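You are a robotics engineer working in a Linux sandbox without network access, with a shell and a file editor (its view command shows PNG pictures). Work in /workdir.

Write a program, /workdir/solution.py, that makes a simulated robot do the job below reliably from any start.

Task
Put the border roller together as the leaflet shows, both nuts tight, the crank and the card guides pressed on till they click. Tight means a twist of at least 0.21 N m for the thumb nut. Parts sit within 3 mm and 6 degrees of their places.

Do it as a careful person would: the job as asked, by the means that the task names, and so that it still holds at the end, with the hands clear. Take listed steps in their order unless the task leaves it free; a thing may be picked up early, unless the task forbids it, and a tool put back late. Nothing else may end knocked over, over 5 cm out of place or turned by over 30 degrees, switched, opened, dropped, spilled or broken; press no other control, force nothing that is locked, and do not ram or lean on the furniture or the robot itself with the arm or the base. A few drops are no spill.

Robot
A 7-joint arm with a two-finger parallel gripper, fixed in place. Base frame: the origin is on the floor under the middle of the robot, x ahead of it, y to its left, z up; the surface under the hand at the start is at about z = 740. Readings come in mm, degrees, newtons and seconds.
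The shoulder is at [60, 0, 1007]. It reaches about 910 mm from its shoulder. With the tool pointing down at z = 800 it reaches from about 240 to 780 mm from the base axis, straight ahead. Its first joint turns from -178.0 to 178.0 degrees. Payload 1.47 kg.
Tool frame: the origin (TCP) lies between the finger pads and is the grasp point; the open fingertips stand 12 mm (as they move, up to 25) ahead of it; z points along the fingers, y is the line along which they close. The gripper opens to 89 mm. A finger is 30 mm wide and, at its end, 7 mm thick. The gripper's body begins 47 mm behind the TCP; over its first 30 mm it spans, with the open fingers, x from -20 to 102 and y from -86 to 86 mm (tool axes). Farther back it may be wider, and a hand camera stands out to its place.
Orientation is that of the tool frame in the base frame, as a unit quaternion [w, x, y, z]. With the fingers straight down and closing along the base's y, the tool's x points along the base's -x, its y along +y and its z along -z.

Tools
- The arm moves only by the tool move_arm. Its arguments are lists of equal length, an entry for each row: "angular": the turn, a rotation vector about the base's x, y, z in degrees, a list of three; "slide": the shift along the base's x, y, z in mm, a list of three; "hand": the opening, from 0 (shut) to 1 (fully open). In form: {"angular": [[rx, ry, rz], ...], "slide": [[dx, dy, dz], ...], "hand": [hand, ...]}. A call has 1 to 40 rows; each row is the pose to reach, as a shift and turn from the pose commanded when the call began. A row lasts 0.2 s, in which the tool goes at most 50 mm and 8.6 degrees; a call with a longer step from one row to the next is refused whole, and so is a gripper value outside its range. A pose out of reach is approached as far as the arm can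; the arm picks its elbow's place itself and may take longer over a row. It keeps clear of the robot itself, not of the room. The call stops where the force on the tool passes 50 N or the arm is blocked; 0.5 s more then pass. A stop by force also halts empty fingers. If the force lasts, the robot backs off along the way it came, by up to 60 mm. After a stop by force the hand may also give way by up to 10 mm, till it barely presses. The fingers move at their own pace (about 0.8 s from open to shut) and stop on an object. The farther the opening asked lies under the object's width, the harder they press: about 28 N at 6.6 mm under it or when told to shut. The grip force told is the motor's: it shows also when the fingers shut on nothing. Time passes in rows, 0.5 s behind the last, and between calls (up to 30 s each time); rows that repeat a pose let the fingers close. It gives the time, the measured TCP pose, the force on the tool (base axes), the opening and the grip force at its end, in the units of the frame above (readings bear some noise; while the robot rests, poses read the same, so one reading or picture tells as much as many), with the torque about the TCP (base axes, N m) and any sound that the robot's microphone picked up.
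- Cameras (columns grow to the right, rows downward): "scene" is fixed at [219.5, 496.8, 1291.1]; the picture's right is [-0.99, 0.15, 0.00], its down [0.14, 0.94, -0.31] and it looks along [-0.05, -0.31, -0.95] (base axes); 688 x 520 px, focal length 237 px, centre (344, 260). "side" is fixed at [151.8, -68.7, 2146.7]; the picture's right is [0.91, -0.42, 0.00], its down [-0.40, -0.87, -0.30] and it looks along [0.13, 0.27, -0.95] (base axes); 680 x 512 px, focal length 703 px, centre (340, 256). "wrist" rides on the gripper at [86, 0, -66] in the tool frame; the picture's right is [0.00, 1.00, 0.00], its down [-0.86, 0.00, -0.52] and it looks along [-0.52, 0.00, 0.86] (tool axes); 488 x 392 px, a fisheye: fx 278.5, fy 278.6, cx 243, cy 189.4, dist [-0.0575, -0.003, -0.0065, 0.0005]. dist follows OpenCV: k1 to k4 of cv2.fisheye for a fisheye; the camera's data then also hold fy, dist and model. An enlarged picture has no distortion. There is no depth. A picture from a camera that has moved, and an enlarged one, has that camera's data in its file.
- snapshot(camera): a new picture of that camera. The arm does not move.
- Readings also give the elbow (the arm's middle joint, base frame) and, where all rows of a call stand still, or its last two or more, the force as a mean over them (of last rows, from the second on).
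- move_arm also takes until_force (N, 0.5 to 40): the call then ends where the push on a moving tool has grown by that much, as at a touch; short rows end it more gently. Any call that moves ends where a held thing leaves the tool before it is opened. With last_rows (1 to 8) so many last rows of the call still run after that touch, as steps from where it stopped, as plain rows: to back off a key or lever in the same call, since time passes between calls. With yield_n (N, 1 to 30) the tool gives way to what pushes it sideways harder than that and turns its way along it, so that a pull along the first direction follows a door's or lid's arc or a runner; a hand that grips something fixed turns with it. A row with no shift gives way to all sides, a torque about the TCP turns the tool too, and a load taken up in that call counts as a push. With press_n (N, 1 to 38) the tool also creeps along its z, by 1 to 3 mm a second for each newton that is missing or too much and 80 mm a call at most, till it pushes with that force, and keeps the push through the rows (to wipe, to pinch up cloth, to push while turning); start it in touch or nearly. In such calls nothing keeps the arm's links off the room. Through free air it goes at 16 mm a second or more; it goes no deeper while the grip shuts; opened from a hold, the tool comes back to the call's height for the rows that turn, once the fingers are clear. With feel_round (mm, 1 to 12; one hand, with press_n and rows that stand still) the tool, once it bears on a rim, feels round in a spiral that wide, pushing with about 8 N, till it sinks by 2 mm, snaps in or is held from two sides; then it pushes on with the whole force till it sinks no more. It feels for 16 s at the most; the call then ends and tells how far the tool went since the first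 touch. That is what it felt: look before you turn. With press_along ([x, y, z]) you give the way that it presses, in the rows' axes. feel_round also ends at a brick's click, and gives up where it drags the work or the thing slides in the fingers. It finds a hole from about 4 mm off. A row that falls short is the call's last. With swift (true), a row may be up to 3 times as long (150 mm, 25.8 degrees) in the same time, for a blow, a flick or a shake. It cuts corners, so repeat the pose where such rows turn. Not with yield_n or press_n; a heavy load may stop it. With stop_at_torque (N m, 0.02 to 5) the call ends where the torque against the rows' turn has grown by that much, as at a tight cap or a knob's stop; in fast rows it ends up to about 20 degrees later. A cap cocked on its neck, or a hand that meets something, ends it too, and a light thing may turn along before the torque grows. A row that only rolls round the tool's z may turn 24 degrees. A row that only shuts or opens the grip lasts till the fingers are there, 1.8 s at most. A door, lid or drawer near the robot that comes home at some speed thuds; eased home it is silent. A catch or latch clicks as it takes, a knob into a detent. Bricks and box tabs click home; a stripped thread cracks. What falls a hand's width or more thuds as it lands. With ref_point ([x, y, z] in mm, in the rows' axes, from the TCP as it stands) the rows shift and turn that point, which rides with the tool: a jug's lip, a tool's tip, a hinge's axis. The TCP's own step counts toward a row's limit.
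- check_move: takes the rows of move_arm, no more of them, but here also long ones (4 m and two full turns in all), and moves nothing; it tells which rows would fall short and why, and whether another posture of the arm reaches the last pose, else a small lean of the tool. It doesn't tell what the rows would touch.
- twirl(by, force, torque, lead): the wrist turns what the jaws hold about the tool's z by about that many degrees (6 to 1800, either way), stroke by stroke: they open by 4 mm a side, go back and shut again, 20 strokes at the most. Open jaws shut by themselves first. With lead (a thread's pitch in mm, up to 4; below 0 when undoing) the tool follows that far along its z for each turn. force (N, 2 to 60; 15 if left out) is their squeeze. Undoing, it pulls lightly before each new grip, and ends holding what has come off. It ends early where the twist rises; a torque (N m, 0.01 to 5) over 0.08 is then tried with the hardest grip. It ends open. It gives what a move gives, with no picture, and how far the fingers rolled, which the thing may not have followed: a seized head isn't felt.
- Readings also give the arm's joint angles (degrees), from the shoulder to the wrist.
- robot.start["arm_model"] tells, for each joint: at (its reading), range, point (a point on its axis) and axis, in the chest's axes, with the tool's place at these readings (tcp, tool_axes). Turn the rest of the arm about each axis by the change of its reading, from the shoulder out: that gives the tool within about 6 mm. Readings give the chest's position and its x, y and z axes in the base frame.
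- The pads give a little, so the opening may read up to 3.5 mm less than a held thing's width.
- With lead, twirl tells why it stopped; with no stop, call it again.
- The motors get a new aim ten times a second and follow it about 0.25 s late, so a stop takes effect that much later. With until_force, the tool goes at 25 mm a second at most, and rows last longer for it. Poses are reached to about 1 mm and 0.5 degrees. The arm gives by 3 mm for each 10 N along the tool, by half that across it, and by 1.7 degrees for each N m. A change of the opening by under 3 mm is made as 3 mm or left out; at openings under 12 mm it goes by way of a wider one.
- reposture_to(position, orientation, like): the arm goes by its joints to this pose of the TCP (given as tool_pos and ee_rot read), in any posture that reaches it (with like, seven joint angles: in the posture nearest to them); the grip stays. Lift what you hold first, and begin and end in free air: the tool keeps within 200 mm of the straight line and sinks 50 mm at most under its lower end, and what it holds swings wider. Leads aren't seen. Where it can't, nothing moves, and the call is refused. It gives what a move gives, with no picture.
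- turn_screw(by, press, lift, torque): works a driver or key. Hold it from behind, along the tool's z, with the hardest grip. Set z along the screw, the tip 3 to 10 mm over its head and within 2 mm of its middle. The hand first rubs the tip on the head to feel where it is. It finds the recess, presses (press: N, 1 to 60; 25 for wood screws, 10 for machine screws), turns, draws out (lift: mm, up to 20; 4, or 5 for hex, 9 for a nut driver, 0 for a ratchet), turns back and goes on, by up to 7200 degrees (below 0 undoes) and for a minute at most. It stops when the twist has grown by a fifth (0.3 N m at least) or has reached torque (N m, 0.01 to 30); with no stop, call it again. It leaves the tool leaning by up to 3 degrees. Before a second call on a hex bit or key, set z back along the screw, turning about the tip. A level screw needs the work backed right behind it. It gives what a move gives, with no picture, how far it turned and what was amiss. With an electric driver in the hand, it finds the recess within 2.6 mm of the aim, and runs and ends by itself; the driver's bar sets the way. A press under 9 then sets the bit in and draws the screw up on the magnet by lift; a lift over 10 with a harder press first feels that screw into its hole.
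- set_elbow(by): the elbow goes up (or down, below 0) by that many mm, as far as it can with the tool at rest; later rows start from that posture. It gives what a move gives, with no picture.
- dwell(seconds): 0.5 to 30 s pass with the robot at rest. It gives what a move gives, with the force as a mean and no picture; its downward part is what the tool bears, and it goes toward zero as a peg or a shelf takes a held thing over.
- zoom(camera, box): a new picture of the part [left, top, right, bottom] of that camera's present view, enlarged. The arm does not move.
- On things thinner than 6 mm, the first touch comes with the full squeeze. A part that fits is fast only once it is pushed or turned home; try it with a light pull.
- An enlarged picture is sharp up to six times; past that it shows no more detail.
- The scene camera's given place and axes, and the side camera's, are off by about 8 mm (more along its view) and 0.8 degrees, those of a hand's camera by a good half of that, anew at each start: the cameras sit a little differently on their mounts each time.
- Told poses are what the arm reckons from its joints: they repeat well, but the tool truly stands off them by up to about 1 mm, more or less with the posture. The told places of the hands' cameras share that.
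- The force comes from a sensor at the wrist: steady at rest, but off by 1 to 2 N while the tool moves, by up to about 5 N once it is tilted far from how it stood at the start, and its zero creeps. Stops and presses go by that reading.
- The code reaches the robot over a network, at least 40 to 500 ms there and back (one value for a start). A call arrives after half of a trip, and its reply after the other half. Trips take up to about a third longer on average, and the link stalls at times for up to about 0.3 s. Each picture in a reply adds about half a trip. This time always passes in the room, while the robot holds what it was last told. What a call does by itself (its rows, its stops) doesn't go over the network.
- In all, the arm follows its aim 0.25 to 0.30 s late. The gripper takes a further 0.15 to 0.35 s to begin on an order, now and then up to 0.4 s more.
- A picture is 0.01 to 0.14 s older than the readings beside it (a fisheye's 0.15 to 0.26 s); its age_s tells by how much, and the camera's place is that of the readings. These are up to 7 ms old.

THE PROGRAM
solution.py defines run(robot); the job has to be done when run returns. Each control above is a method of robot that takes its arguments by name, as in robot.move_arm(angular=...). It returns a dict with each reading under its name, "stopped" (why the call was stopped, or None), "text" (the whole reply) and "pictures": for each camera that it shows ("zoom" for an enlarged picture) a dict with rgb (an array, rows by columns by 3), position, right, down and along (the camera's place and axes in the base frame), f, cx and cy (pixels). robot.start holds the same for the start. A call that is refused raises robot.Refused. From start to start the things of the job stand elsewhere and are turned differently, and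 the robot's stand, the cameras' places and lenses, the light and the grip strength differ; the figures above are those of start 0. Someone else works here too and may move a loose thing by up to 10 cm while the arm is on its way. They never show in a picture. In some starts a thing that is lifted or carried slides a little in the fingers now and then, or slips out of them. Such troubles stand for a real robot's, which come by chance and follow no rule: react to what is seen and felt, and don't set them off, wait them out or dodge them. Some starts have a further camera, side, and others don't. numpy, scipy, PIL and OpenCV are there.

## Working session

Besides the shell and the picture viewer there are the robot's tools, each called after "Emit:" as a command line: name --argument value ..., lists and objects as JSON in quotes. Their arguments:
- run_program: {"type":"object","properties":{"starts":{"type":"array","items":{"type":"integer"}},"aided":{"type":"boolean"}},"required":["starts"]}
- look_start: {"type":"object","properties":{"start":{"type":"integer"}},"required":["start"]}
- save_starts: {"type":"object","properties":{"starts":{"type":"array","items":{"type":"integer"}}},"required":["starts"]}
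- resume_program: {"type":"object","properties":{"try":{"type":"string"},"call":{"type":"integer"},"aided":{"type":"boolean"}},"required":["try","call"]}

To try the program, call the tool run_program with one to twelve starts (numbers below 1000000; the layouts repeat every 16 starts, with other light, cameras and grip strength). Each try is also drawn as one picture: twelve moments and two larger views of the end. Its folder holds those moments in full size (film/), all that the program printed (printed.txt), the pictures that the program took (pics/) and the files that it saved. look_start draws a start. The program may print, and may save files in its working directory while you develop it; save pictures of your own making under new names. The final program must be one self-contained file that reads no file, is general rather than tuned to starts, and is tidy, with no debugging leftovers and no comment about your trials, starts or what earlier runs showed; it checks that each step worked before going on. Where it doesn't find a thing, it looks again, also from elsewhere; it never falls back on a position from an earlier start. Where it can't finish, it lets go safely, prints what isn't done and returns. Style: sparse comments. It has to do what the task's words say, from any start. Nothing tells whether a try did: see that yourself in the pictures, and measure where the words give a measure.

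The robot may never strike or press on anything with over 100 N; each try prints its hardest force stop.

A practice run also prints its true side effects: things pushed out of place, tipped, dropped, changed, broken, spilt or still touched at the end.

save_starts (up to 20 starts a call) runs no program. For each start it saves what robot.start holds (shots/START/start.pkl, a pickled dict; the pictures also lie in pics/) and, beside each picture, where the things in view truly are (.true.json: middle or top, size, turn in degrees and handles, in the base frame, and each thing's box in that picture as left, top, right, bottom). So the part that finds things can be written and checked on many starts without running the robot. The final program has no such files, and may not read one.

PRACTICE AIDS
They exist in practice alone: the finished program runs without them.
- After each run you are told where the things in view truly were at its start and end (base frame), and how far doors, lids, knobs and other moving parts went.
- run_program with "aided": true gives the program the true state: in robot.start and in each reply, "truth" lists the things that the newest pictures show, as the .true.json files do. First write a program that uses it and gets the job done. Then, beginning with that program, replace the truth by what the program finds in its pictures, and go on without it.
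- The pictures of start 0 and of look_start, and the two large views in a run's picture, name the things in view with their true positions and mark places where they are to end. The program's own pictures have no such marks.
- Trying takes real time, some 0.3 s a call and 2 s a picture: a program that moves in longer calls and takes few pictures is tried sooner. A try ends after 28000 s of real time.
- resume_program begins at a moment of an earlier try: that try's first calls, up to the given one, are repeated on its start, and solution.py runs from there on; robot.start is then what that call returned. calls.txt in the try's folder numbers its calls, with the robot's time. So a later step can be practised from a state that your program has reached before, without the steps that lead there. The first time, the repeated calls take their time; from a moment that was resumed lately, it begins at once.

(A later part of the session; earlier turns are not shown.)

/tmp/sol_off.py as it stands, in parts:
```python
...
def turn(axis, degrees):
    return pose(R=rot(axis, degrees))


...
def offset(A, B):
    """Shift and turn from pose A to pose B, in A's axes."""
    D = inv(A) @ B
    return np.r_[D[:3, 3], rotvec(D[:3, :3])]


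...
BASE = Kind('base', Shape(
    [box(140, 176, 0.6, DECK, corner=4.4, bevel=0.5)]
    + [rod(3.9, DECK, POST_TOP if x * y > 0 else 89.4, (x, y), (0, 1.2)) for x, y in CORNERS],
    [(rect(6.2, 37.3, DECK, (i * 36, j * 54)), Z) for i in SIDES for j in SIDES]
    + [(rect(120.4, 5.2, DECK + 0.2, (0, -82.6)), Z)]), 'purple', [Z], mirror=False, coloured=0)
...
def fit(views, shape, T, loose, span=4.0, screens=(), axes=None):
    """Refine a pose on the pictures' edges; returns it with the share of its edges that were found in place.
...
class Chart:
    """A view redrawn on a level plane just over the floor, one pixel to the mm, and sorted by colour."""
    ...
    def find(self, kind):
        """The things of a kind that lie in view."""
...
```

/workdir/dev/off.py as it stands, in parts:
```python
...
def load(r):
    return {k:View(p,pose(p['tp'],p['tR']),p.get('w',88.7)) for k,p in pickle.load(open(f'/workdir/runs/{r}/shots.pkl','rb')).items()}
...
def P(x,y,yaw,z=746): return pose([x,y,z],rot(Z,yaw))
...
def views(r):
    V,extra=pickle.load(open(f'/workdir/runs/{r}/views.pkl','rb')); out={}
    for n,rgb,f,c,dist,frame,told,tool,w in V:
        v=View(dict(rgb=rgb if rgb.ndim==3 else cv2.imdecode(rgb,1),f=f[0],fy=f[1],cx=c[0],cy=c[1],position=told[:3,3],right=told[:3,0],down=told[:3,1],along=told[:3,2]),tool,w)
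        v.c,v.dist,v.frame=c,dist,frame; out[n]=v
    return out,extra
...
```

```bash
cd /workdir/dev; cat p8_job.py; cat dbg.py t_2.py mk.sh bench.py off.py ed.py
```

```text
# ---------------------------------------------------------------- the job

TWIST, PITCH = 0.3, 1.25


@dataclass
class Step:
    """A part and its pose on the base.

    entry: how far short of that pose it first meets anything.
    proud: how far short of it the part stands before it is pressed or screwed home.
    """
    kind: Kind
    place: np.ndarray
    entry: float
    proud: float = 0.0

    @property
    def way(self):
        return X if self.kind is CRANK else Z

    def poses(self):
        """The poses, all as good as each other, that the fingers can bring the part to."""
        T = shifted(self.place, self.proud * self.way)
        return [T @ turn(X, 90 * side) for side in SIDES] if self.kind is CRANK else self.kind.variants(T)


def on_posts(kind, x, y, z, proud=0.0):
    return Step(kind, pose((x, y, z)), POST_TOP - z - proud, proud)


UPPER, LID, AXLE = DECK + BLOCK, DECK + 2 * BLOCK, NOTCH + 5.7
STEPS = [
    *(on_posts(BLOCKS, i * POST_X, 0, DECK) for i in SIDES),
    Step(PLAIN, pose((0, 0, DECK + AXLE)), 12),
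    *(Step(kind, pose((0, j * 54, DECK - SLOT)), SLOT) for kind, j in ((FEED, -1), (EXIT, 1))),
    *(Step(GUIDES, pose((x, -54, DECK - SLOT + TABLE)), 3, 2.7) for x, _ in GUIDE_HOLES),
    *(on_posts(BLOCKS, i * POST_X, 0, UPPER) for i in SIDES),
    Step(DOTTED, pose((0, 0, UPPER + AXLE)), 12),
    *(on_posts(PADS, i * POST_X, 0, LID) for i in SIDES),
    on_posts(TOP, 0, 0, LID + PAD),
    *(on_posts(NUTS, i * POST_X, i * POST_Y, LID + PAD + BRIDGE, 8) for i in SIDES),
    Step(CRANK, pose((65, 0, UPPER + AXLE), rot(X, -90)), 16)]


class Job(Handler):
    def way(self, step):
        return self.base[:3, :3] @ step.way

    def place_for(self, step, grip, width):
        """The easiest tool pose that mounts the part with this grip, and its cost."""
        obstacles = self.obstacles()
        poses = [self.base @ T @ grip for T in step.poses() if (T @ grip)[2, 2] < 0]
        return self.easiest(poses, (0, 15, step.entry + 8, step.entry + 30),
                            lambda T: self.clear(T, width + 7, 0.3, obstacles))

    def play(self, kind):
        """How a mounted part stands off its place, in the base's axes."""
        place = next(T for mounted, T in self.mounted if mounted is kind)
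        T = self.base @ place
        view = self.arm.view_of(apply(T, rect(86, 44, TABLE) if kind is FEED else along_x(rod(13, 40, 81))), 5)
        screens = [screen for screen in self.fixed() + self.in_hand() if screen[0] is not kind.shape]
        found, share = fit([view], kind.shape, T, (1.5, 1.5, 0.2, 0.1, 0.1, 0.7), 2.5, screens)
        log('play', round(share, 2), offset(T, found))
        note(kind, [view], found, 'play')
        return inv(self.base) @ found @ inv(place) if share > 0.4 else np.eye(4)

    def line_up(self, step, goal, aside):
        """Hold the part just short of its goal on the base; returns the tool pose that takes it there."""
        arm, spin = self.arm, step.kind.spin
        for _ in range(3):
            self.check_held()
            if not self.check_base():
                raise Mishap('the base is not where it was')
            play = self.play(FEED) if step.kind is GUIDES else self.play(DOTTED) if step.kind is CRANK else np.eye(4)
            if spin is not None:
                R = (inv(self.base) @ arm.T @ self.held.T)[:3, :3]
                goal = pose(goal[:3, 3], swing(R @ spin, goal[:3, :3] @ spin) @ R)
            tool, way = self.base @ play @ goal @ inv(self.held.T), self.way(step)
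            sight = (tool @ self.held.T)[:3, 3] - apply(tool, arm.mount[:3])
            tool = shifted(tool, aside * unit(sight - way * (sight @ way)))
            hover = shifted(tool, (step.entry + 6) * way)
            far, turned = apart(arm.T, hover)
            if turned > 25 or not self.clear(tool, arm.width, 0, self.fixed()):
                raise Mishap(f'the {step.kind.name} sits badly in the fingers')
            arm.settle(hover)
            if far < 4 and turned < 3:
                break
        return tool

    def bring(self, step):
        """Carry the part to just short of its place; returns the pose on the base that it is to take."""
        arm, way = self.arm, self.way(step)
        tool, _ = self.place_for(step, inv(self.held.T), arm.width)
        if tool is None:
            raise Mishap(f'the {step.kind.name} sits badly in the fingers')
        hover = shifted(tool, (step.entry + 8) * way)
        above = max(0, self.floor + POST_TOP + 8 - self.held.kind.bottom(hover @ self.held.T))
        self.travel(shifted(hover, above * Z))
        if above > 1 and arm.feel(-above * Z, 6):
            raise Mishap('something is in the way')
        return inv(self.base) @ tool @ self.held.T

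    def seat(self, step, goal):
        """Slide the part home, feeling for the way in where it catches."""
        arm = self.arm

        def short():
            return (arm.T[:3, 3] - tool[:3, 3]) @ way

        for aside in (0, 1.2, -1.2, 2.4, -2.4):
            tool, way = self.line_up(step, goal, aside), self.way(step)
            log('hover', aside, offset(tool, shifted(arm.T, -short() * way)))
            arm.feel(-(short() + (1 if step.kind is GUIDES else 3)) * way, 12)
            log('seat', short(), arm.force, arm.sounds)
            if short() > 1.2 and step.kind is GUIDES:
                arm.feel(-3 * way, 8, 1.5)
                log('again', short(), arm.force)
            elif short() > 2:
                arm.rows([arm.T] * 3, press_n=10, feel_round=2.5, press_along=(-way).tolist())
                log('felt', short(), arm.force, said(arm.reading))
                if 2 < short() < step.entry - 2:
                    arm.feel(-(short() + 3) * way, 12)
                    log('on', short())
            if short() < (1.2 if step.kind is GUIDES else 2):
                if step.kind is CRANK and 'snap' not in arm.sounds:
                    arm.feel(-6 * way, 18, 1.5)
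                if arm.force @ way > 4:
                    arm.rows([shifted(arm.T, min(0.25 * arm.force @ way, 3) * way)] * 2)
                return
            arm.line(shifted(arm.T, (step.entry + 8 - short()) * way), 6)
        raise Mishap(f'the {step.kind.name} does not go into its place')

    def press(self, step):
        """Push a guide or the crank home with the shut fingers."""
        arm, way, T = self.arm, self.way(step), self.base @ step.place
        if step.kind is GUIDES:
            poses = [grip_pose(apply(T, 16 * Z), rot(Z, a) @ X, -Z, 0, 0) for a in range(0, 360, 15)]
        else:
            poses = [grip_pose(apply(T, 30 * X), side * way, -Z, 0, 5) for side in SIDES]
        obstacles, back = self.obstacles(), (step.entry + step.proud + 5) * way
        start, _ = self.easiest([shifted(P, back) for P in poses], (0, 60), lambda P: self.clear(P, 0, 4, obstacles))
        if start is None:
            raise Mishap(f'there is no room to press the {step.kind.name}')
        self.travel(shifted(start, 60 * Z), 0)
        arm.go(start)
        arm.settle(start)
        for force in (10, 18, 26):
            arm.feel(-((arm.T[:3, 3] - start[:3, 3] + back) @ way + 10) * way, force, 2.5)
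            short = (arm.T[:3, 3] - start[:3, 3] + back) @ way
            log('press', short, arm.sounds)
            if 'snap' in arm.sounds or short < -3:
                break
        arm.line(shifted(arm.T, 10 * way), 5)
        arm.rise(50)
        if 'snap' not in arm.sounds and not -1.5 < short < 1:
            raise Mishap(f'the {step.kind.name} did not click')

    def tighten(self, step):
        """Spin a nut down its post until the twist rises."""
        arm = self.arm
        grip, width = NUTS.grips[0]
        if self.held is None:
            tool, _ = self.place_for(step, grip, width)
            if tool is None:
                raise Mishap('there is no room to turn the thumb nut')
            self.travel(shifted(tool, 30 * Z), width + 12)
            arm.settle(shifted(tool, 30 * Z))
            arm.feel(-33 * Z, 4)
        home = (self.base @ step.place @ grip)[2, 3]
        self.held = arm.gripped = stopped = None
        for _ in range(6):
            stopped = arm.call('twirl', by=1800, force=20, torque=TWIST, lead=PITCH)
            log('twirl', arm.T[2, 3] - home, said(arm.reading))
            if stopped or arm.T[2, 3] < home - 6:
                break
        short, arm.opening = arm.T[2, 3] - home, arm.width / FULL_WIDTH
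        self.let_go(width + 14)
        if 'torque asked' not in (stopped or '') or short > 4.5:
            raise Mishap('the thumb nut is not tight')

    def seen_at(self, step, view, lift):
        """The part's pose and the share of its edges found, sought at a distance short of its place."""
        kind, T = step.kind, self.base @ shifted(step.place, lift * step.way)
        starts = [T @ turn(X, a) for a in range(-90, 91, 15)] if kind is CRANK else [T]
        loose = (1.5, 1.5, 2.5, 3, 3, 3)
        return max((fit([view], kind.shape, P, loose, 3, self.fixed()) for P in starts), key=lambda f: f[1])

    def sits(self, step, near):
        """Whether the part is seen in its place, or ready to be pressed or screwed home."""
        kind, T = step.kind, self.base @ step.place
        for yaw in ([None] if near else []) + [140, 230, 40]:
            if yaw is not None:
                self.arm.jaws(FULL_WIDTH)
                self.travel(self.vantage(kind.middle(T), 200, self.bearing(T[:3, 3]) + yaw, 55))
            view = self.arm.view_of(apply(T, kind.shape.vertices), 12)
            slack = step.entry - 4 if kind is CRANK else step.proud
            found, share = max((self.seen_at(step, view, lift) for lift in np.arange(0, slack + 2, 4)),
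                               key=lambda f: f[1])
            off = apply(inv(self.base), found[:3, 3]) - step.place[:3, 3]
            off -= step.way * np.clip(off @ step.way, 0, slack)
            log('sits', yaw, share, off, kind.miss(found, T)[1])
            note(kind, [view], found, 'sits')
            if share > 0.6 and np.linalg.norm(off) < 2.5 and (kind is CRANK or kind.miss(found, T)[1] < 5 + slack):
                return True
        return False

    def mount(self, step):
        arm, kind = self.arm, step.kind
        self.fetch(kind, [self.place_for(step, *grip)[1] for grip in kind.grips])
        goal = self.bring(step)
        arm.sounds.clear()
        self.seat(step, goal)
        if kind is not NUTS:
            self.let_go(arm.width + 7)
            if 'snap' not in arm.sounds and not self.sits(step, near=True):
                raise Mishap(f'the {kind.name} is not in its place')

    def fasten(self, step):
        if step.kind is NUTS:
            self.tighten(step)
        elif step.kind in (GUIDES, CRANK) and 'snap' not in self.arm.sounds:
            self.press(step)

    def get_clear(self, step):
        """Draw back from whatever the hand was at, and see whether it still holds its part."""
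        arm = self.arm
        arm.gripped = None
        if self.held:
            width = arm.width
            arm.rows([arm.T] * 4)
            if min(width, arm.width) < self.held_width - min(6, self.held_width / 2):
                self.held = None
            elif step.kind is CRANK and reach(arm.T @ self.held.T, self.base @ step.place) < step.entry + 3:
                arm.feel((step.entry + 5) * self.way(step), 10)
        height = self.floor + POST_TOP + 70 - arm.T[2, 3]
        for _ in range(3):
            if height > 0 and arm.feel(height * Z, 15) and self.held:
                self.held = None
                arm.jaws(arm.width + 10)
            height = min(self.floor + POST_TOP + 68 - arm.T[2, 3], height)
        if self.held:
            arm.gripped = arm.width

    def recover(self, step):
        """Empty the hand and take stock; returns whether the step's part has come to its place anyhow."""
        arm = self.arm
        where = arm.T[:3, 3]
        self.get_clear(step)
        if not self.held:
            arm.jaws(FULL_WIDTH)
        self.refind_base()
        if self.held:
            self.put_aside()
            return False
        if np.linalg.norm((where - self.base[:3, 3])[:2]) < 150 and self.sits(step, near=False):
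            return True
        self.look_round(where)
        return False

    def do(self, step):
        """One step of the leaflet, taken up again after mishaps."""
        troubled = False
        self.arm.sounds.clear()
        for attempt in range(8):
            try:
                if not (troubled and self.recover(step)):
                    self.mount(step)
                self.fasten(step)
                self.mounted.append((step.kind, step.place))
                return
            except Mishap as mishap:
                log('MISHAP', mishap, traceback.format_exc().count('\n'), [f.name for f in traceback.extract_tb(mishap.__traceback__)][1:])
                troubled = mishap
        raise troubled

    def get_ready(self):
        for attempt in range(4):
            try:
                self.calibrate(attempt)
                return self.survey()
            except Mishap as mishap:
                log('MISHAP', mishap)
                if attempt == 3:
                    raise
                self.arm.rise(max(0, self.floor + 200 - self.arm.T[2, 3]))

    def withdraw(self):
        """Leave the hand empty and well over the bench."""
        arm = self.arm
        if self.held:
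            try:
                self.get_clear(STEPS[len(self.mounted)])
                if self.held:
                    self.put_aside()
            except Mishap:
                arm.gripped = None
                arm.feel(-250 * Z, 3)
                self.let_go(arm.width + 10)
        arm.rise(max(0, self.floor + 220 - arm.T[2, 3]))


def run(robot):
    job = Job(robot)
    try:
        job.get_ready()
        for step in STEPS:
            job.do(step)
        print('The border roller is assembled.')
    except (Mishap, robot.Refused) as trouble:
        print(f'Stopped: {trouble}. Not done:', ', '.join(step.kind.name for step in STEPS[len(job.mounted):]))
    job.withdraw()
import pickle,time as _t,traceback,os
np.set_printoptions(suppress=True,linewidth=170,precision=2)
class Spy:
    def __init__(s,robot): s.r=robot; s.start=robot.start; s.Refused=robot.Refused; s.n=0; s.truth=robot.start.get('truth',[]); s.pics=0
    def __getattr__(s,name):
        f=getattr(s.r,name)
        def g(**a):
            s.n+=1
            try: r=f(**a)
            except s.Refused as e:
                log('REFUSED',name,str(e)[:200]); raise
            if r.get('truth'): s.truth=r['truth']
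            if r.get('stopped') and 'as much as was asked' not in r['stopped'] and name!='twirl' and 'feel_round' not in a: log('STOP',name,r['stopped'][:160],r['tool_pos'],r['width'])
            if r.get('heard') and r['heard']!='snap': log('HEARD',r['heard'])
            return r
        return g
VIEWS=[]
_view=Arm.view
def view(self,box=None):
    v=_view(self,box); VIEWS.append((self.robot.n,cv2.imencode('.png',v.rgb)[1],v.f,v.c,v.dist,v.frame,v.told,v.tool,self.width)); v.n=self.robot.n; return v
Arm.view=view
def dump(extra=None): pickle.dump((VIEWS,extra),open('views.pkl','wb'))
SPY=[None]
LOG=open('log.txt','w',buffering=1)
def log(*a): print('  ',SPY[0].n,*[round(float(x),2) if isinstance(x,(float,np.floating)) else x for x in a],file=LOG)
def truth(name,near):
    c=[x for x in SPY[0].truth if x['name']==name]
    return min(c,key=lambda x:np.linalg.norm(np.array(x['centre'])-near)) if c else None
def save_state(j,i):
    pickle.dump(dict(mount=j.arm.mount,camera=j.arm.camera,floor=j.floor,base=j.base,leaflet=j.leaflet,things=[(t.kind.name,t.T,t.merit,t.sure) for t in j.things],clutter=[c.solids for c,_ in j.clutter],mounted=[(k.name,T) for k,T in j.mounted],charts=[(c.view.n) for c in j.charts],call=SPY[0].n),open(f'state{i}.pkl','wb'))
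NOTES=[]
def note(kind,views,T,tag): NOTES.append((kind.name,[v.n for v in views],T,tag))
def dump(extra=None): pickle.dump((VIEWS,extra),open('views.pkl','wb')); pickle.dump(NOTES,open('notes.pkl','wb'))
def load_state(j,path):
    s=pickle.load(open(path,'rb')); K={k.name:k for k in KIT}
    j.arm.mount,j.arm.camera,j.floor,j.base,j.leaflet=[s[k] for k in ('mount','camera','floor','base','leaflet')]
    j.things=[]
    for n,T,m,sure in s['things']: t=Thing(K[n],T,m); t.sure=sure; j.things.append(t)
    j.clutter=[(Shape(c),np.eye(4)) for c in s['clutter']]; j.mounted=[(K[n],T) for n,T in s['mounted']]
    for n,rgb,f,c,dist,frame,told,tool,w in s['chartviews']:
        v=View(dict(rgb=rgb if rgb.ndim==3 else cv2.imdecode(rgb,1),f=f[0],fy=f[1],cx=c[0],cy=c[1],position=told[:3,3],right=told[:3,0],down=told[:3,1],along=told[:3,2]),tool,w)
        v.c,v.dist,v.frame,v.n=c,dist,frame,n; j.charts.append(Chart(v,j.floor,j.fixed())); VIEWS.append((v.n,rgb,f,c,dist,frame,told,tool,w))
    j.arm.opening=s['opening']; SPY[0].n=s['call']
def save_state(j,i):
    ns=[c.view.n for c in j.charts]
    pickle.dump(dict(mount=j.arm.mount,camera=j.arm.camera,floor=j.floor,base=j.base,leaflet=j.leaflet,things=[(t.kind.name,t.T,t.merit,t.sure) for t in j.things],clutter=[c.solids for c,_ in j.clutter],mounted=[(k.name,T) for k,T in j.mounted],chartviews=[v for v in VIEWS if v[0] in ns],opening=j.arm.opening,call=SPY[0].n),open(f'state{i}.pkl','wb'))
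def said(r):
    skip=('time','tool_pos','ee_rot','contact_force','moment','width','grip_force','joint','elbow','chest','mean force','truth','pictures')
    return ' | '.join(l[:260] for l in r['text'].split('\n') if l and not l.startswith(skip))+' '+str({k:v for k,v in r.items() if not k.startswith(skip+('text','stopped'))})[:200]
RESUME=None
def run(robot):
    robot=SPY[0]=Spy(robot); now=robot.start
    if RESUME: robot.start=pickle.load(open(f'/workdir/runs/{RESUME[0]}/start.pkl','rb'))
    pickle.dump(robot.start,open('start.pkl','wb'))
    j=Job(robot); t=_t.process_time(); first=0; j.arm.reading=now
    try:
        if RESUME:
            load_state(j,f'/workdir/runs/{RESUME[0]}/state{RESUME[1]}.pkl'); first=RESUME[1]
            if os.path.exists('/workdir/dev/patch.py'): exec(open('/workdir/dev/patch.py').read())
        else:
            j.get_ready(); log('cal',j.arm.mount,j.base[:3,3],heading(j.base[:,0]),_t.process_time()-t)
            log(' | '.join(k.name[:5]+':'+''.join(' %.2f/%d'%(th.merit,k.rest_of(th.T)[0]) for th in j.things if th.kind is k) for k in KIT))
        for i,step in list(enumerate(STEPS))[first:]:
            print('STEP',i,step.kind.name,robot.n,'%.0f'%(_t.process_time()-t),file=LOG); save_state(j,i)
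            j.do(step)
        print('DONE')
    except Exception as e: traceback.print_exc(file=LOG); print('FAILED',len(j.mounted),repr(e)[:100])
    try: j.withdraw()
    except Exception: traceback.print_exc(file=LOG)
    dump((j.base,j.leaflet,j.floor,robot.start.get('truth')))
#!/bin/bash
# mk.sh parts... -> solution.py
cd /workdir/dev; python3 - "$@" <<'P'
import sys
open('/workdir/solution.py','w').write('\n\n\n'.join(open(f).read().strip('\n') for f in sys.argv[1:])+'\n')
P
import sys; sys.path.insert(0,'/workdir/dev')
from off import *
from multiprocessing import Pool
import os
def mkview(t):
    n,rgb,f,c,dist,frame,told,tool,w=t
    v=View(dict(rgb=rgb if rgb.ndim==3 else cv2.imdecode(rgb,1),f=f[0],fy=f[1],cx=c[0],cy=c[1],position=told[:3,3],right=told[:3,0],down=told[:3,1],along=told[:3,2]),tool,w)
    v.c,v.dist,v.frame,v.n=c,dist,frame,n; return v
def truth_of(r):
    s=int(r.split('start')[1])%16
    return pickle.load(open(f'/workdir/dev/truth.pkl','rb'))[s]
def setup(r):
    s=pickle.load(open(f'/workdir/runs/{r}/state0.pkl','rb')); st=pickle.load(open(f'/workdir/runs/{r}/start.pkl','rb'))
    class R: start=st; Refused=Exception
    b=Job(R()); b.floor,b.base,b.leaflet,b.arm.mount=s['floor'],s['base'],s['leaflet'],s['mount']
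    b.charts=[Chart(mkview(t),b.floor,b.fixed()) for t in s['chartviews']]
    return b,st
def one(r):
    cv2.setNumThreads(1)
    b,st=setup(r); t=time.time(); b.take_stock([th for c in b.charts for th in b.detect(c)])
    tr=st.get('truth') or truth_of(r); out=r[4:]+' %.0fs '%(time.time()-t); miss=[]; used=set()
    for k in KIT:
        out+='|'+k.name[:3]
        for x in [x for x in tr if x['name']==k.name]:
            c=[th for th in b.things if th.kind is k and np.linalg.norm(th.middle-x['centre'])<9]
            if c: out+=' %02.0f%s'%(c[0].merit*100,'r%d'%k.rest_of(c[0].T)[0] if k.rest_of(c[0].T)[0] else ''); used.add(id(c[0]))
            else: out+=' --'
            if not c or c[0].merit<0.45: miss.append((r,k.name,x['centre']))
        f=[th.merit for th in b.things if th.kind is k and id(th) not in used and (th.merit>0.38 or k is CRANK)]
        if f: out+=' F'+','.join('%02.0f'%(m*100) for m in f)
    return out,miss
def maskpic(c):
    im=np.zeros_like(c.rgb,dtype=np.uint8)
    for k,col in dict(mat=(90,90,90),wood=(40,80,130),purple=(200,0,200),red=(0,0,255),teal=(200,200,0),yellow=(0,255,255),white=(255,255,255),black=(255,0,0),dotted=(0,255,0)).items(): im[c.masks[k]>0]=col
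    return im
if __name__=='__main__':
    with Pool(2) as p: res=p.map(one,sys.argv[1:])
    miss=[]
    for o,m in res: print(o); miss+=m
    ims=[]
    for r,name,p in miss[:24]:
        b,_=setup(r); p=np.array(p,float)
        def sc(c):
            q=c.cells(p).astype(int); w=np.pad(c.seen,400)[q[1]+360:q[1]+440,q[0]+360:q[0]+440] if (q>-300).all() else np.zeros(1)
            return w.sum()
        c=max(b.charts,key=sc); q=c.cells(p).astype(int).clip(-300,1000); h=75
        cut=lambda im: np.pad(im,((500,500),(500,500),(0,0)))[q[1]+500-h:q[1]+500+h,q[0]+500-h:q[0]+500+h]
        a=cut((255*(c.rgb[...,::-1]/255)**.7).astype(np.uint8)).copy(); cv2.putText(a,r.split('start')[1]+name[:4],(2,12),0,.45,(0,255,255),1)
        ims+=[a,cut(maskpic(c))]
    if ims: sheet(ims,10,150)
import pickle,sys,time,glob,json
src=''.join(open(f).read()+'\n\n' for f in sorted(glob.glob('/workdir/dev/p[0-9]_*.py')))
open('/tmp/sol_off.py','w').write(src); sys.path.insert(0,'/tmp')
from sol_off import *
np.set_printoptions(suppress=True,linewidth=170,precision=2)
def load(r):
    return {k:View(p,pose(p['tp'],p['tR']),p.get('w',88.7)) for k,p in pickle.load(open(f'/workdir/runs/{r}/shots.pkl','rb')).items()}
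def overlay(v,items,g=.7,screens=()):
    im=(255*(v.rgb[...,::-1]/255.)**g).astype(np.uint8).copy()
    for sh,T in items:
        e=Edges(v,sh,T,1,screens)
        if e.count:
            for q in v.project(apply(T,e.points)): cv2.circle(im,(int(q[0]*16),int(q[1]*16)),10,(0,255,0),-1,cv2.LINE_AA,4)
    return im
def P(x,y,yaw,z=746): return pose([x,y,z],rot(Z,yaw))
M0=np.array([86,0,-65.5,0,0,0.])
def views(r):
    V,extra=pickle.load(open(f'/workdir/runs/{r}/views.pkl','rb')); out={}
    for n,rgb,f,c,dist,frame,told,tool,w in V:
        v=View(dict(rgb=rgb if rgb.ndim==3 else cv2.imdecode(rgb,1),f=f[0],fy=f[1],cx=c[0],cy=c[1],position=told[:3,3],right=told[:3,0],down=told[:3,1],along=told[:3,2]),tool,w)
        v.c,v.dist,v.frame=c,dist,frame; out[n]=v
    return out,extra
def sheet(ims,cols=4,size=488):
    ims=[cv2.resize(i,None,fx=size/max(i.shape[:2]),fy=size/max(i.shape[:2]),interpolation=cv2.INTER_AREA) for i in ims]
    ims=[np.pad(i,((0,size-i.shape[0]),(0,size-i.shape[1]),(0,0))) for i in ims]
    while len(ims)%cols: ims.append(ims[0]*0)
    cv2.imwrite('/tmp/m.png',np.vstack([np.hstack(ims[i:i+cols]) for i in range(0,len(ims),cols)]))
def label(im,t): cv2.putText(im,str(t),(4,22),0,.7,(0,255,255),2); return im
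def sub(f,pairs):
    s=open(f).read()
    for a,b in pairs:
        if isinstance(a,tuple):
            i=s.index(a[0]); j=s.index(a[1],i) if a[1] else len(s); s=s[:i]+b+s[j:]
        else:
            assert a in s,(f,a); s=s.replace(a,b)
    open(f,'w').write(s)
```

```bash
cd /workdir/dev; rm -f /tmp/m.png; ls ../runs | tr '\n' ' '; time OMP_NUM_THREADS=1 python3 bench.py 014_start0 018_start{1..5}; python3 -c "
import pickle
t=pickle.load(open('truth.pkl','rb')); print(len(t)); print(t[6][:3])"
```

```text
002_start1 003_start0 004_start0 005_start0 006_start0 007_start0 008_start1 008_start10 008_start12 008_start13 008_start15 008_start2 008_start4 008_start6 009_start0 009_start13 009_start15 010_start0 011_start0 012_start0 013_start0 014_start0 015_start0 016_start0 017_start0 018_start1 018_start2 018_start3 018_start4 018_start5 018_start6 start0 14s |bea 70 62 69 52|pre 82 79|top 69|fee 70|exi 97|pla 54|dot 36|thu 65 67|car 80 78|cra F69
start1 13s |bea 55 -- 48 --|pre 50 61|top 83|fee 45|exi 57|pla 51|dot 34|thu 39 50|car 74 74 F52,48,41|cra F73
start2 12s |bea 52 -- 75r3 --|pre 71 62|top 89|fee 57|exi 98|pla 56|dot 60|thu 76 60|car 76 79 F48,48|cra F73
start3 15s |bea 59 74 -- 74|pre 76 73|top 96|fee 84|exi 46|pla 55|dot 64|thu 87 76|car 79 75|cra F78
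start4 13s |bea 63 57 -- 68|pre 79 66|top 96|fee 66|exi 97|pla 76|dot -- F64|thu 95 74|car 81 83|cra F67
start5 14s |bea 72 40 -- 59|pre 80 70|top --|fee 61|exi 35|pla 68|dot -- F47|thu 36 75|car 85 89 F60,40|cra F71
16
[{'name': 'roller base', 'centre': [408.0, -111.0, 798.0], 'size': [140.0, 176.0, 105.0], 'yaw': -24.0, 'tilt': 0, 'foot_top_z': [746.0, 851.0], 'box': [168, 227, 239, 281]}, {'name': 'bearing block', 'centre': [348.0, 86.0, 759.0], 'size': [16.0, 50.0, 27.0], 'yaw': -9.0, 'tilt': 0, 'foot_top_z': [746.0, 773.0], 'box': [226, 290, 236, 312]}, {'name': 'bearing block', 'centre': [435.0, 179.0, 759.0], 'size': [16.0, 50.0, 27.0], 'yaw': 67.0, 'tilt': 0, 'foot_top_z': [746.0, 773.0], 'box': [183, 334, 210, 347]}]
real	0m51.447s
user	1m30.167s
sys	0m0.540s
```

View /tmp/m.png

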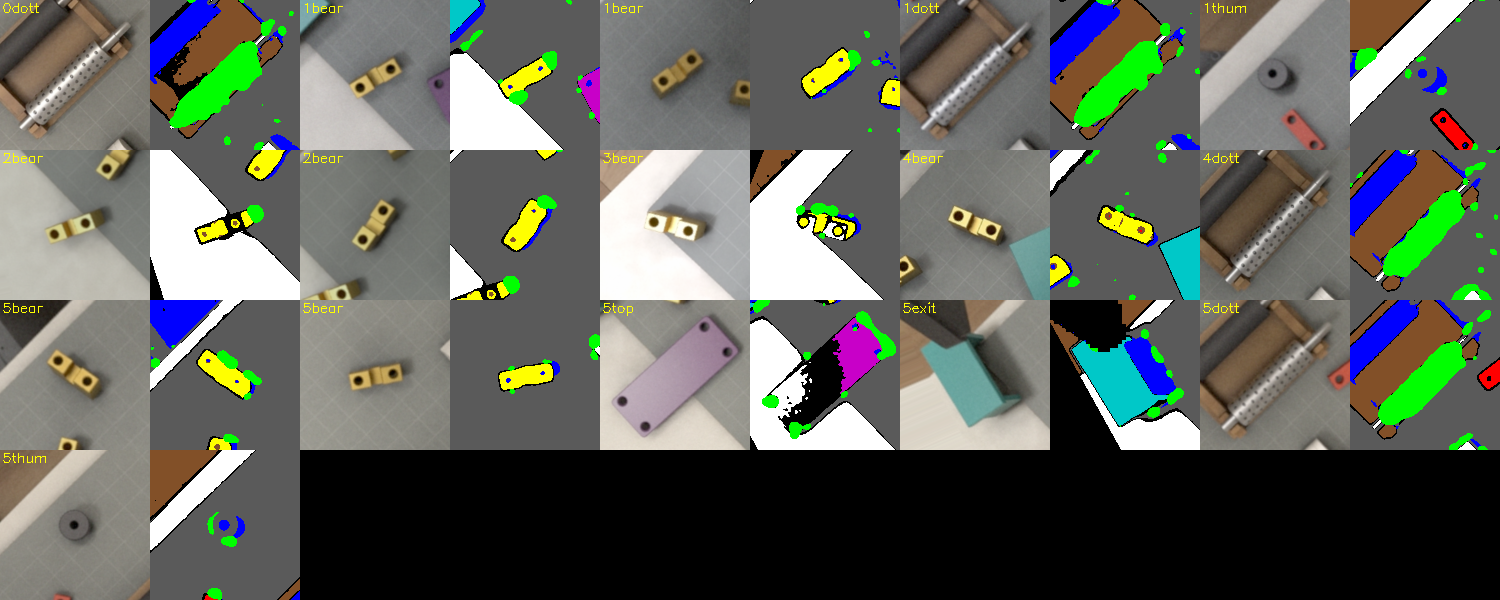

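```bash
cd /workdir/dev; head -20 ../runs/018_start6/log.txt | cut -c1-200; cat > /tmp/c.py <<'E'
import sys; sys.path.insert(0,'/workdir/dev')
from off import *
for r in ['018_start6','018_start5','018_start1']:
    V,ex=views(r); ns=sorted(V); print(r,ns[:16])
    s=int(r.split('start')[1]); tr=[x for x in pickle.load(open('truth.pkl','rb'))[s] if x['name']=='roller base'][0]
    T0=P(*tr['centre'][:2],tr['yaw'])
    for n in ns[:9]:
        v=V[n]
        if v.dist is not None:
            c=Chart(v,746); print(n,[(round(b.merit,2),offset(T0,b.T)) for b in c.find(BASE)]); continue
        print(n,[(round(f[1],2),offset(T0,f[0])) for f in [max((fit([v],BASE.shape,T0@turn(Z,a),(10,10,6,1,1,3),12) for a in (0,180)),key=lambda f:f[1])]])
E
python3 /tmp/c.py
```

```text
   34 STOP move_arm stopped in row 6: the force on the tool passed its limit at 50 N (the readings are from after the stop); the commanded pose is now the measured one [442.3, -55.5, 788.7] 9.6
   34 MISHAP the arm was stopped (stopped in row 6: the force on the tool passed its limit at 50 N (the readings are from after the stop); the commanded pose is now the measured one)
   76 MISHAP the base was not seen well
   117 MISHAP the base was not seen well
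   162 MISHAP the base was not seen well
Traceback (most recent call last):
  File "solution.py", line 1847, in run
    j.get_ready(); log('cal',j.arm.mount,j.base[:3,3],heading(j.base[:,0]),_t.process_time()-t)
    ~~~~~~~~~~~^^
  File "solution.py", line 1750, in get_ready
    self.calibrate(attempt)
    ~~~~~~~~~~~~~~^^^^^^^^^
  File "solution.py", line 1043, in calibrate
    raise Mishap('the base was not seen well')
<run_path>.Mishap: the base was not seen well
018_start6 [4, 7, 11, 13, 16, 19, 23, 26, 30, 38, 41, 45, 49, 54, 58, 62]
4 []
7 [(0.38, array([ 4.48,  8.47, -0.78, -0.27, -0.59,  0.95]))]
11 [(0.44, array([   5.09,    4.37,   -0.39,    0.88,    0.61, -179.58]))]
13 [(0.85, array([ 3.83,  6.29, -0.59,  0.66, -0.33,  0.33]))]
16 [(0.88, array([ 7.  , -1.73, -1.56,  0.02, -0.72,  0.28]))]
19 [(0.96, array([ 0.45, -7.71,  0.28, -0.59, -0.01,  0.51]))]
23 [(0.44, array([ 0.26,  0.14, -5.31,  1.72, -0.24,  0.58]))]
26 [(0.92, array([-7.72, -2.42,  0.79, -0.11,  0.65,  0.47]))]
30 [(0.97, array([ 1.34,  7.25, -0.24,  0.68, -0.12,  0.4 ]))]
018_start5 [4, 7, 10, 13, 18, 21, 25, 35, 37, 39, 42, 45, 48, 51, 54, 66]
4 [(0.73, array([ 2.66,  6.62, -0.6 ,  0.71,  0.05, -0.26]))]
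7 [(0.88, array([ 3.06,  3.52,  1.46,  0.65, -0.04, -0.29]))]
10 [(0.9, array([ 4.48, -1.91, -1.27, -0.08, -0.72, -0.17]))]
13 [(0.94, array([-0.92, -5.15, -0.42, -0.59, -0.1 , -0.23]))]
18 [(0.82, array([-2.5 ,  5.  , -0.94,  0.41,  0.54, -0.21]))]
21 [(0.92, array([-5.73, -0.5 ,  0.65, -0.34,  0.67, -0.25]))]
25 [(0.8, array([ 1.63,  5.28, -0.49,  0.55,  0.12, -0.2 ]))]
35 [(0.95, array([-0.02, -0.34,  0.83,  0.01,  0.  , -0.34]))]
37 [(1.0, array([-0.61, -0.98, -0.07,  0.02,  0.  , -0.38]))]
018_start1 [4, 7, 9, 12, 15, 20, 23, 27, 36, 38, 40, 43, 45, 48, 51, 54]
4 [(0.29, array([ 1.43,  0.7 , -0.32, -0.1 ,  0.06,  3.02]))]
7 [(0.57, array([ 1.  , -3.05, -0.5 ,  0.38,  0.01, -0.51]))]
9 [(0.84, array([-0.66, -1.8 ,  2.7 ,  0.04, -0.14, -0.48]))]
12 [(0.78, array([-0.57,  0.77,  2.77, -0.29, -0.23, -0.37]))]
15 [(0.9, array([-0.04,  1.74,  2.4 , -0.15,  0.18, -0.46]))]
20 [(0.84, array([ 0.22, -1.4 ,  3.18,  0.27,  0.08, -0.41]))]
23 [(0.9, array([ 2.53,  0.09,  2.45, -0.04,  0.13, -0.49]))]
27 [(0.71, array([-0.5 , -1.48,  2.93,  0.14, -0.21, -0.39]))]
36 [(0.93, array([ 0.73,  0.17,  0.37,  0.01, -0.01, -0.37]))]
```

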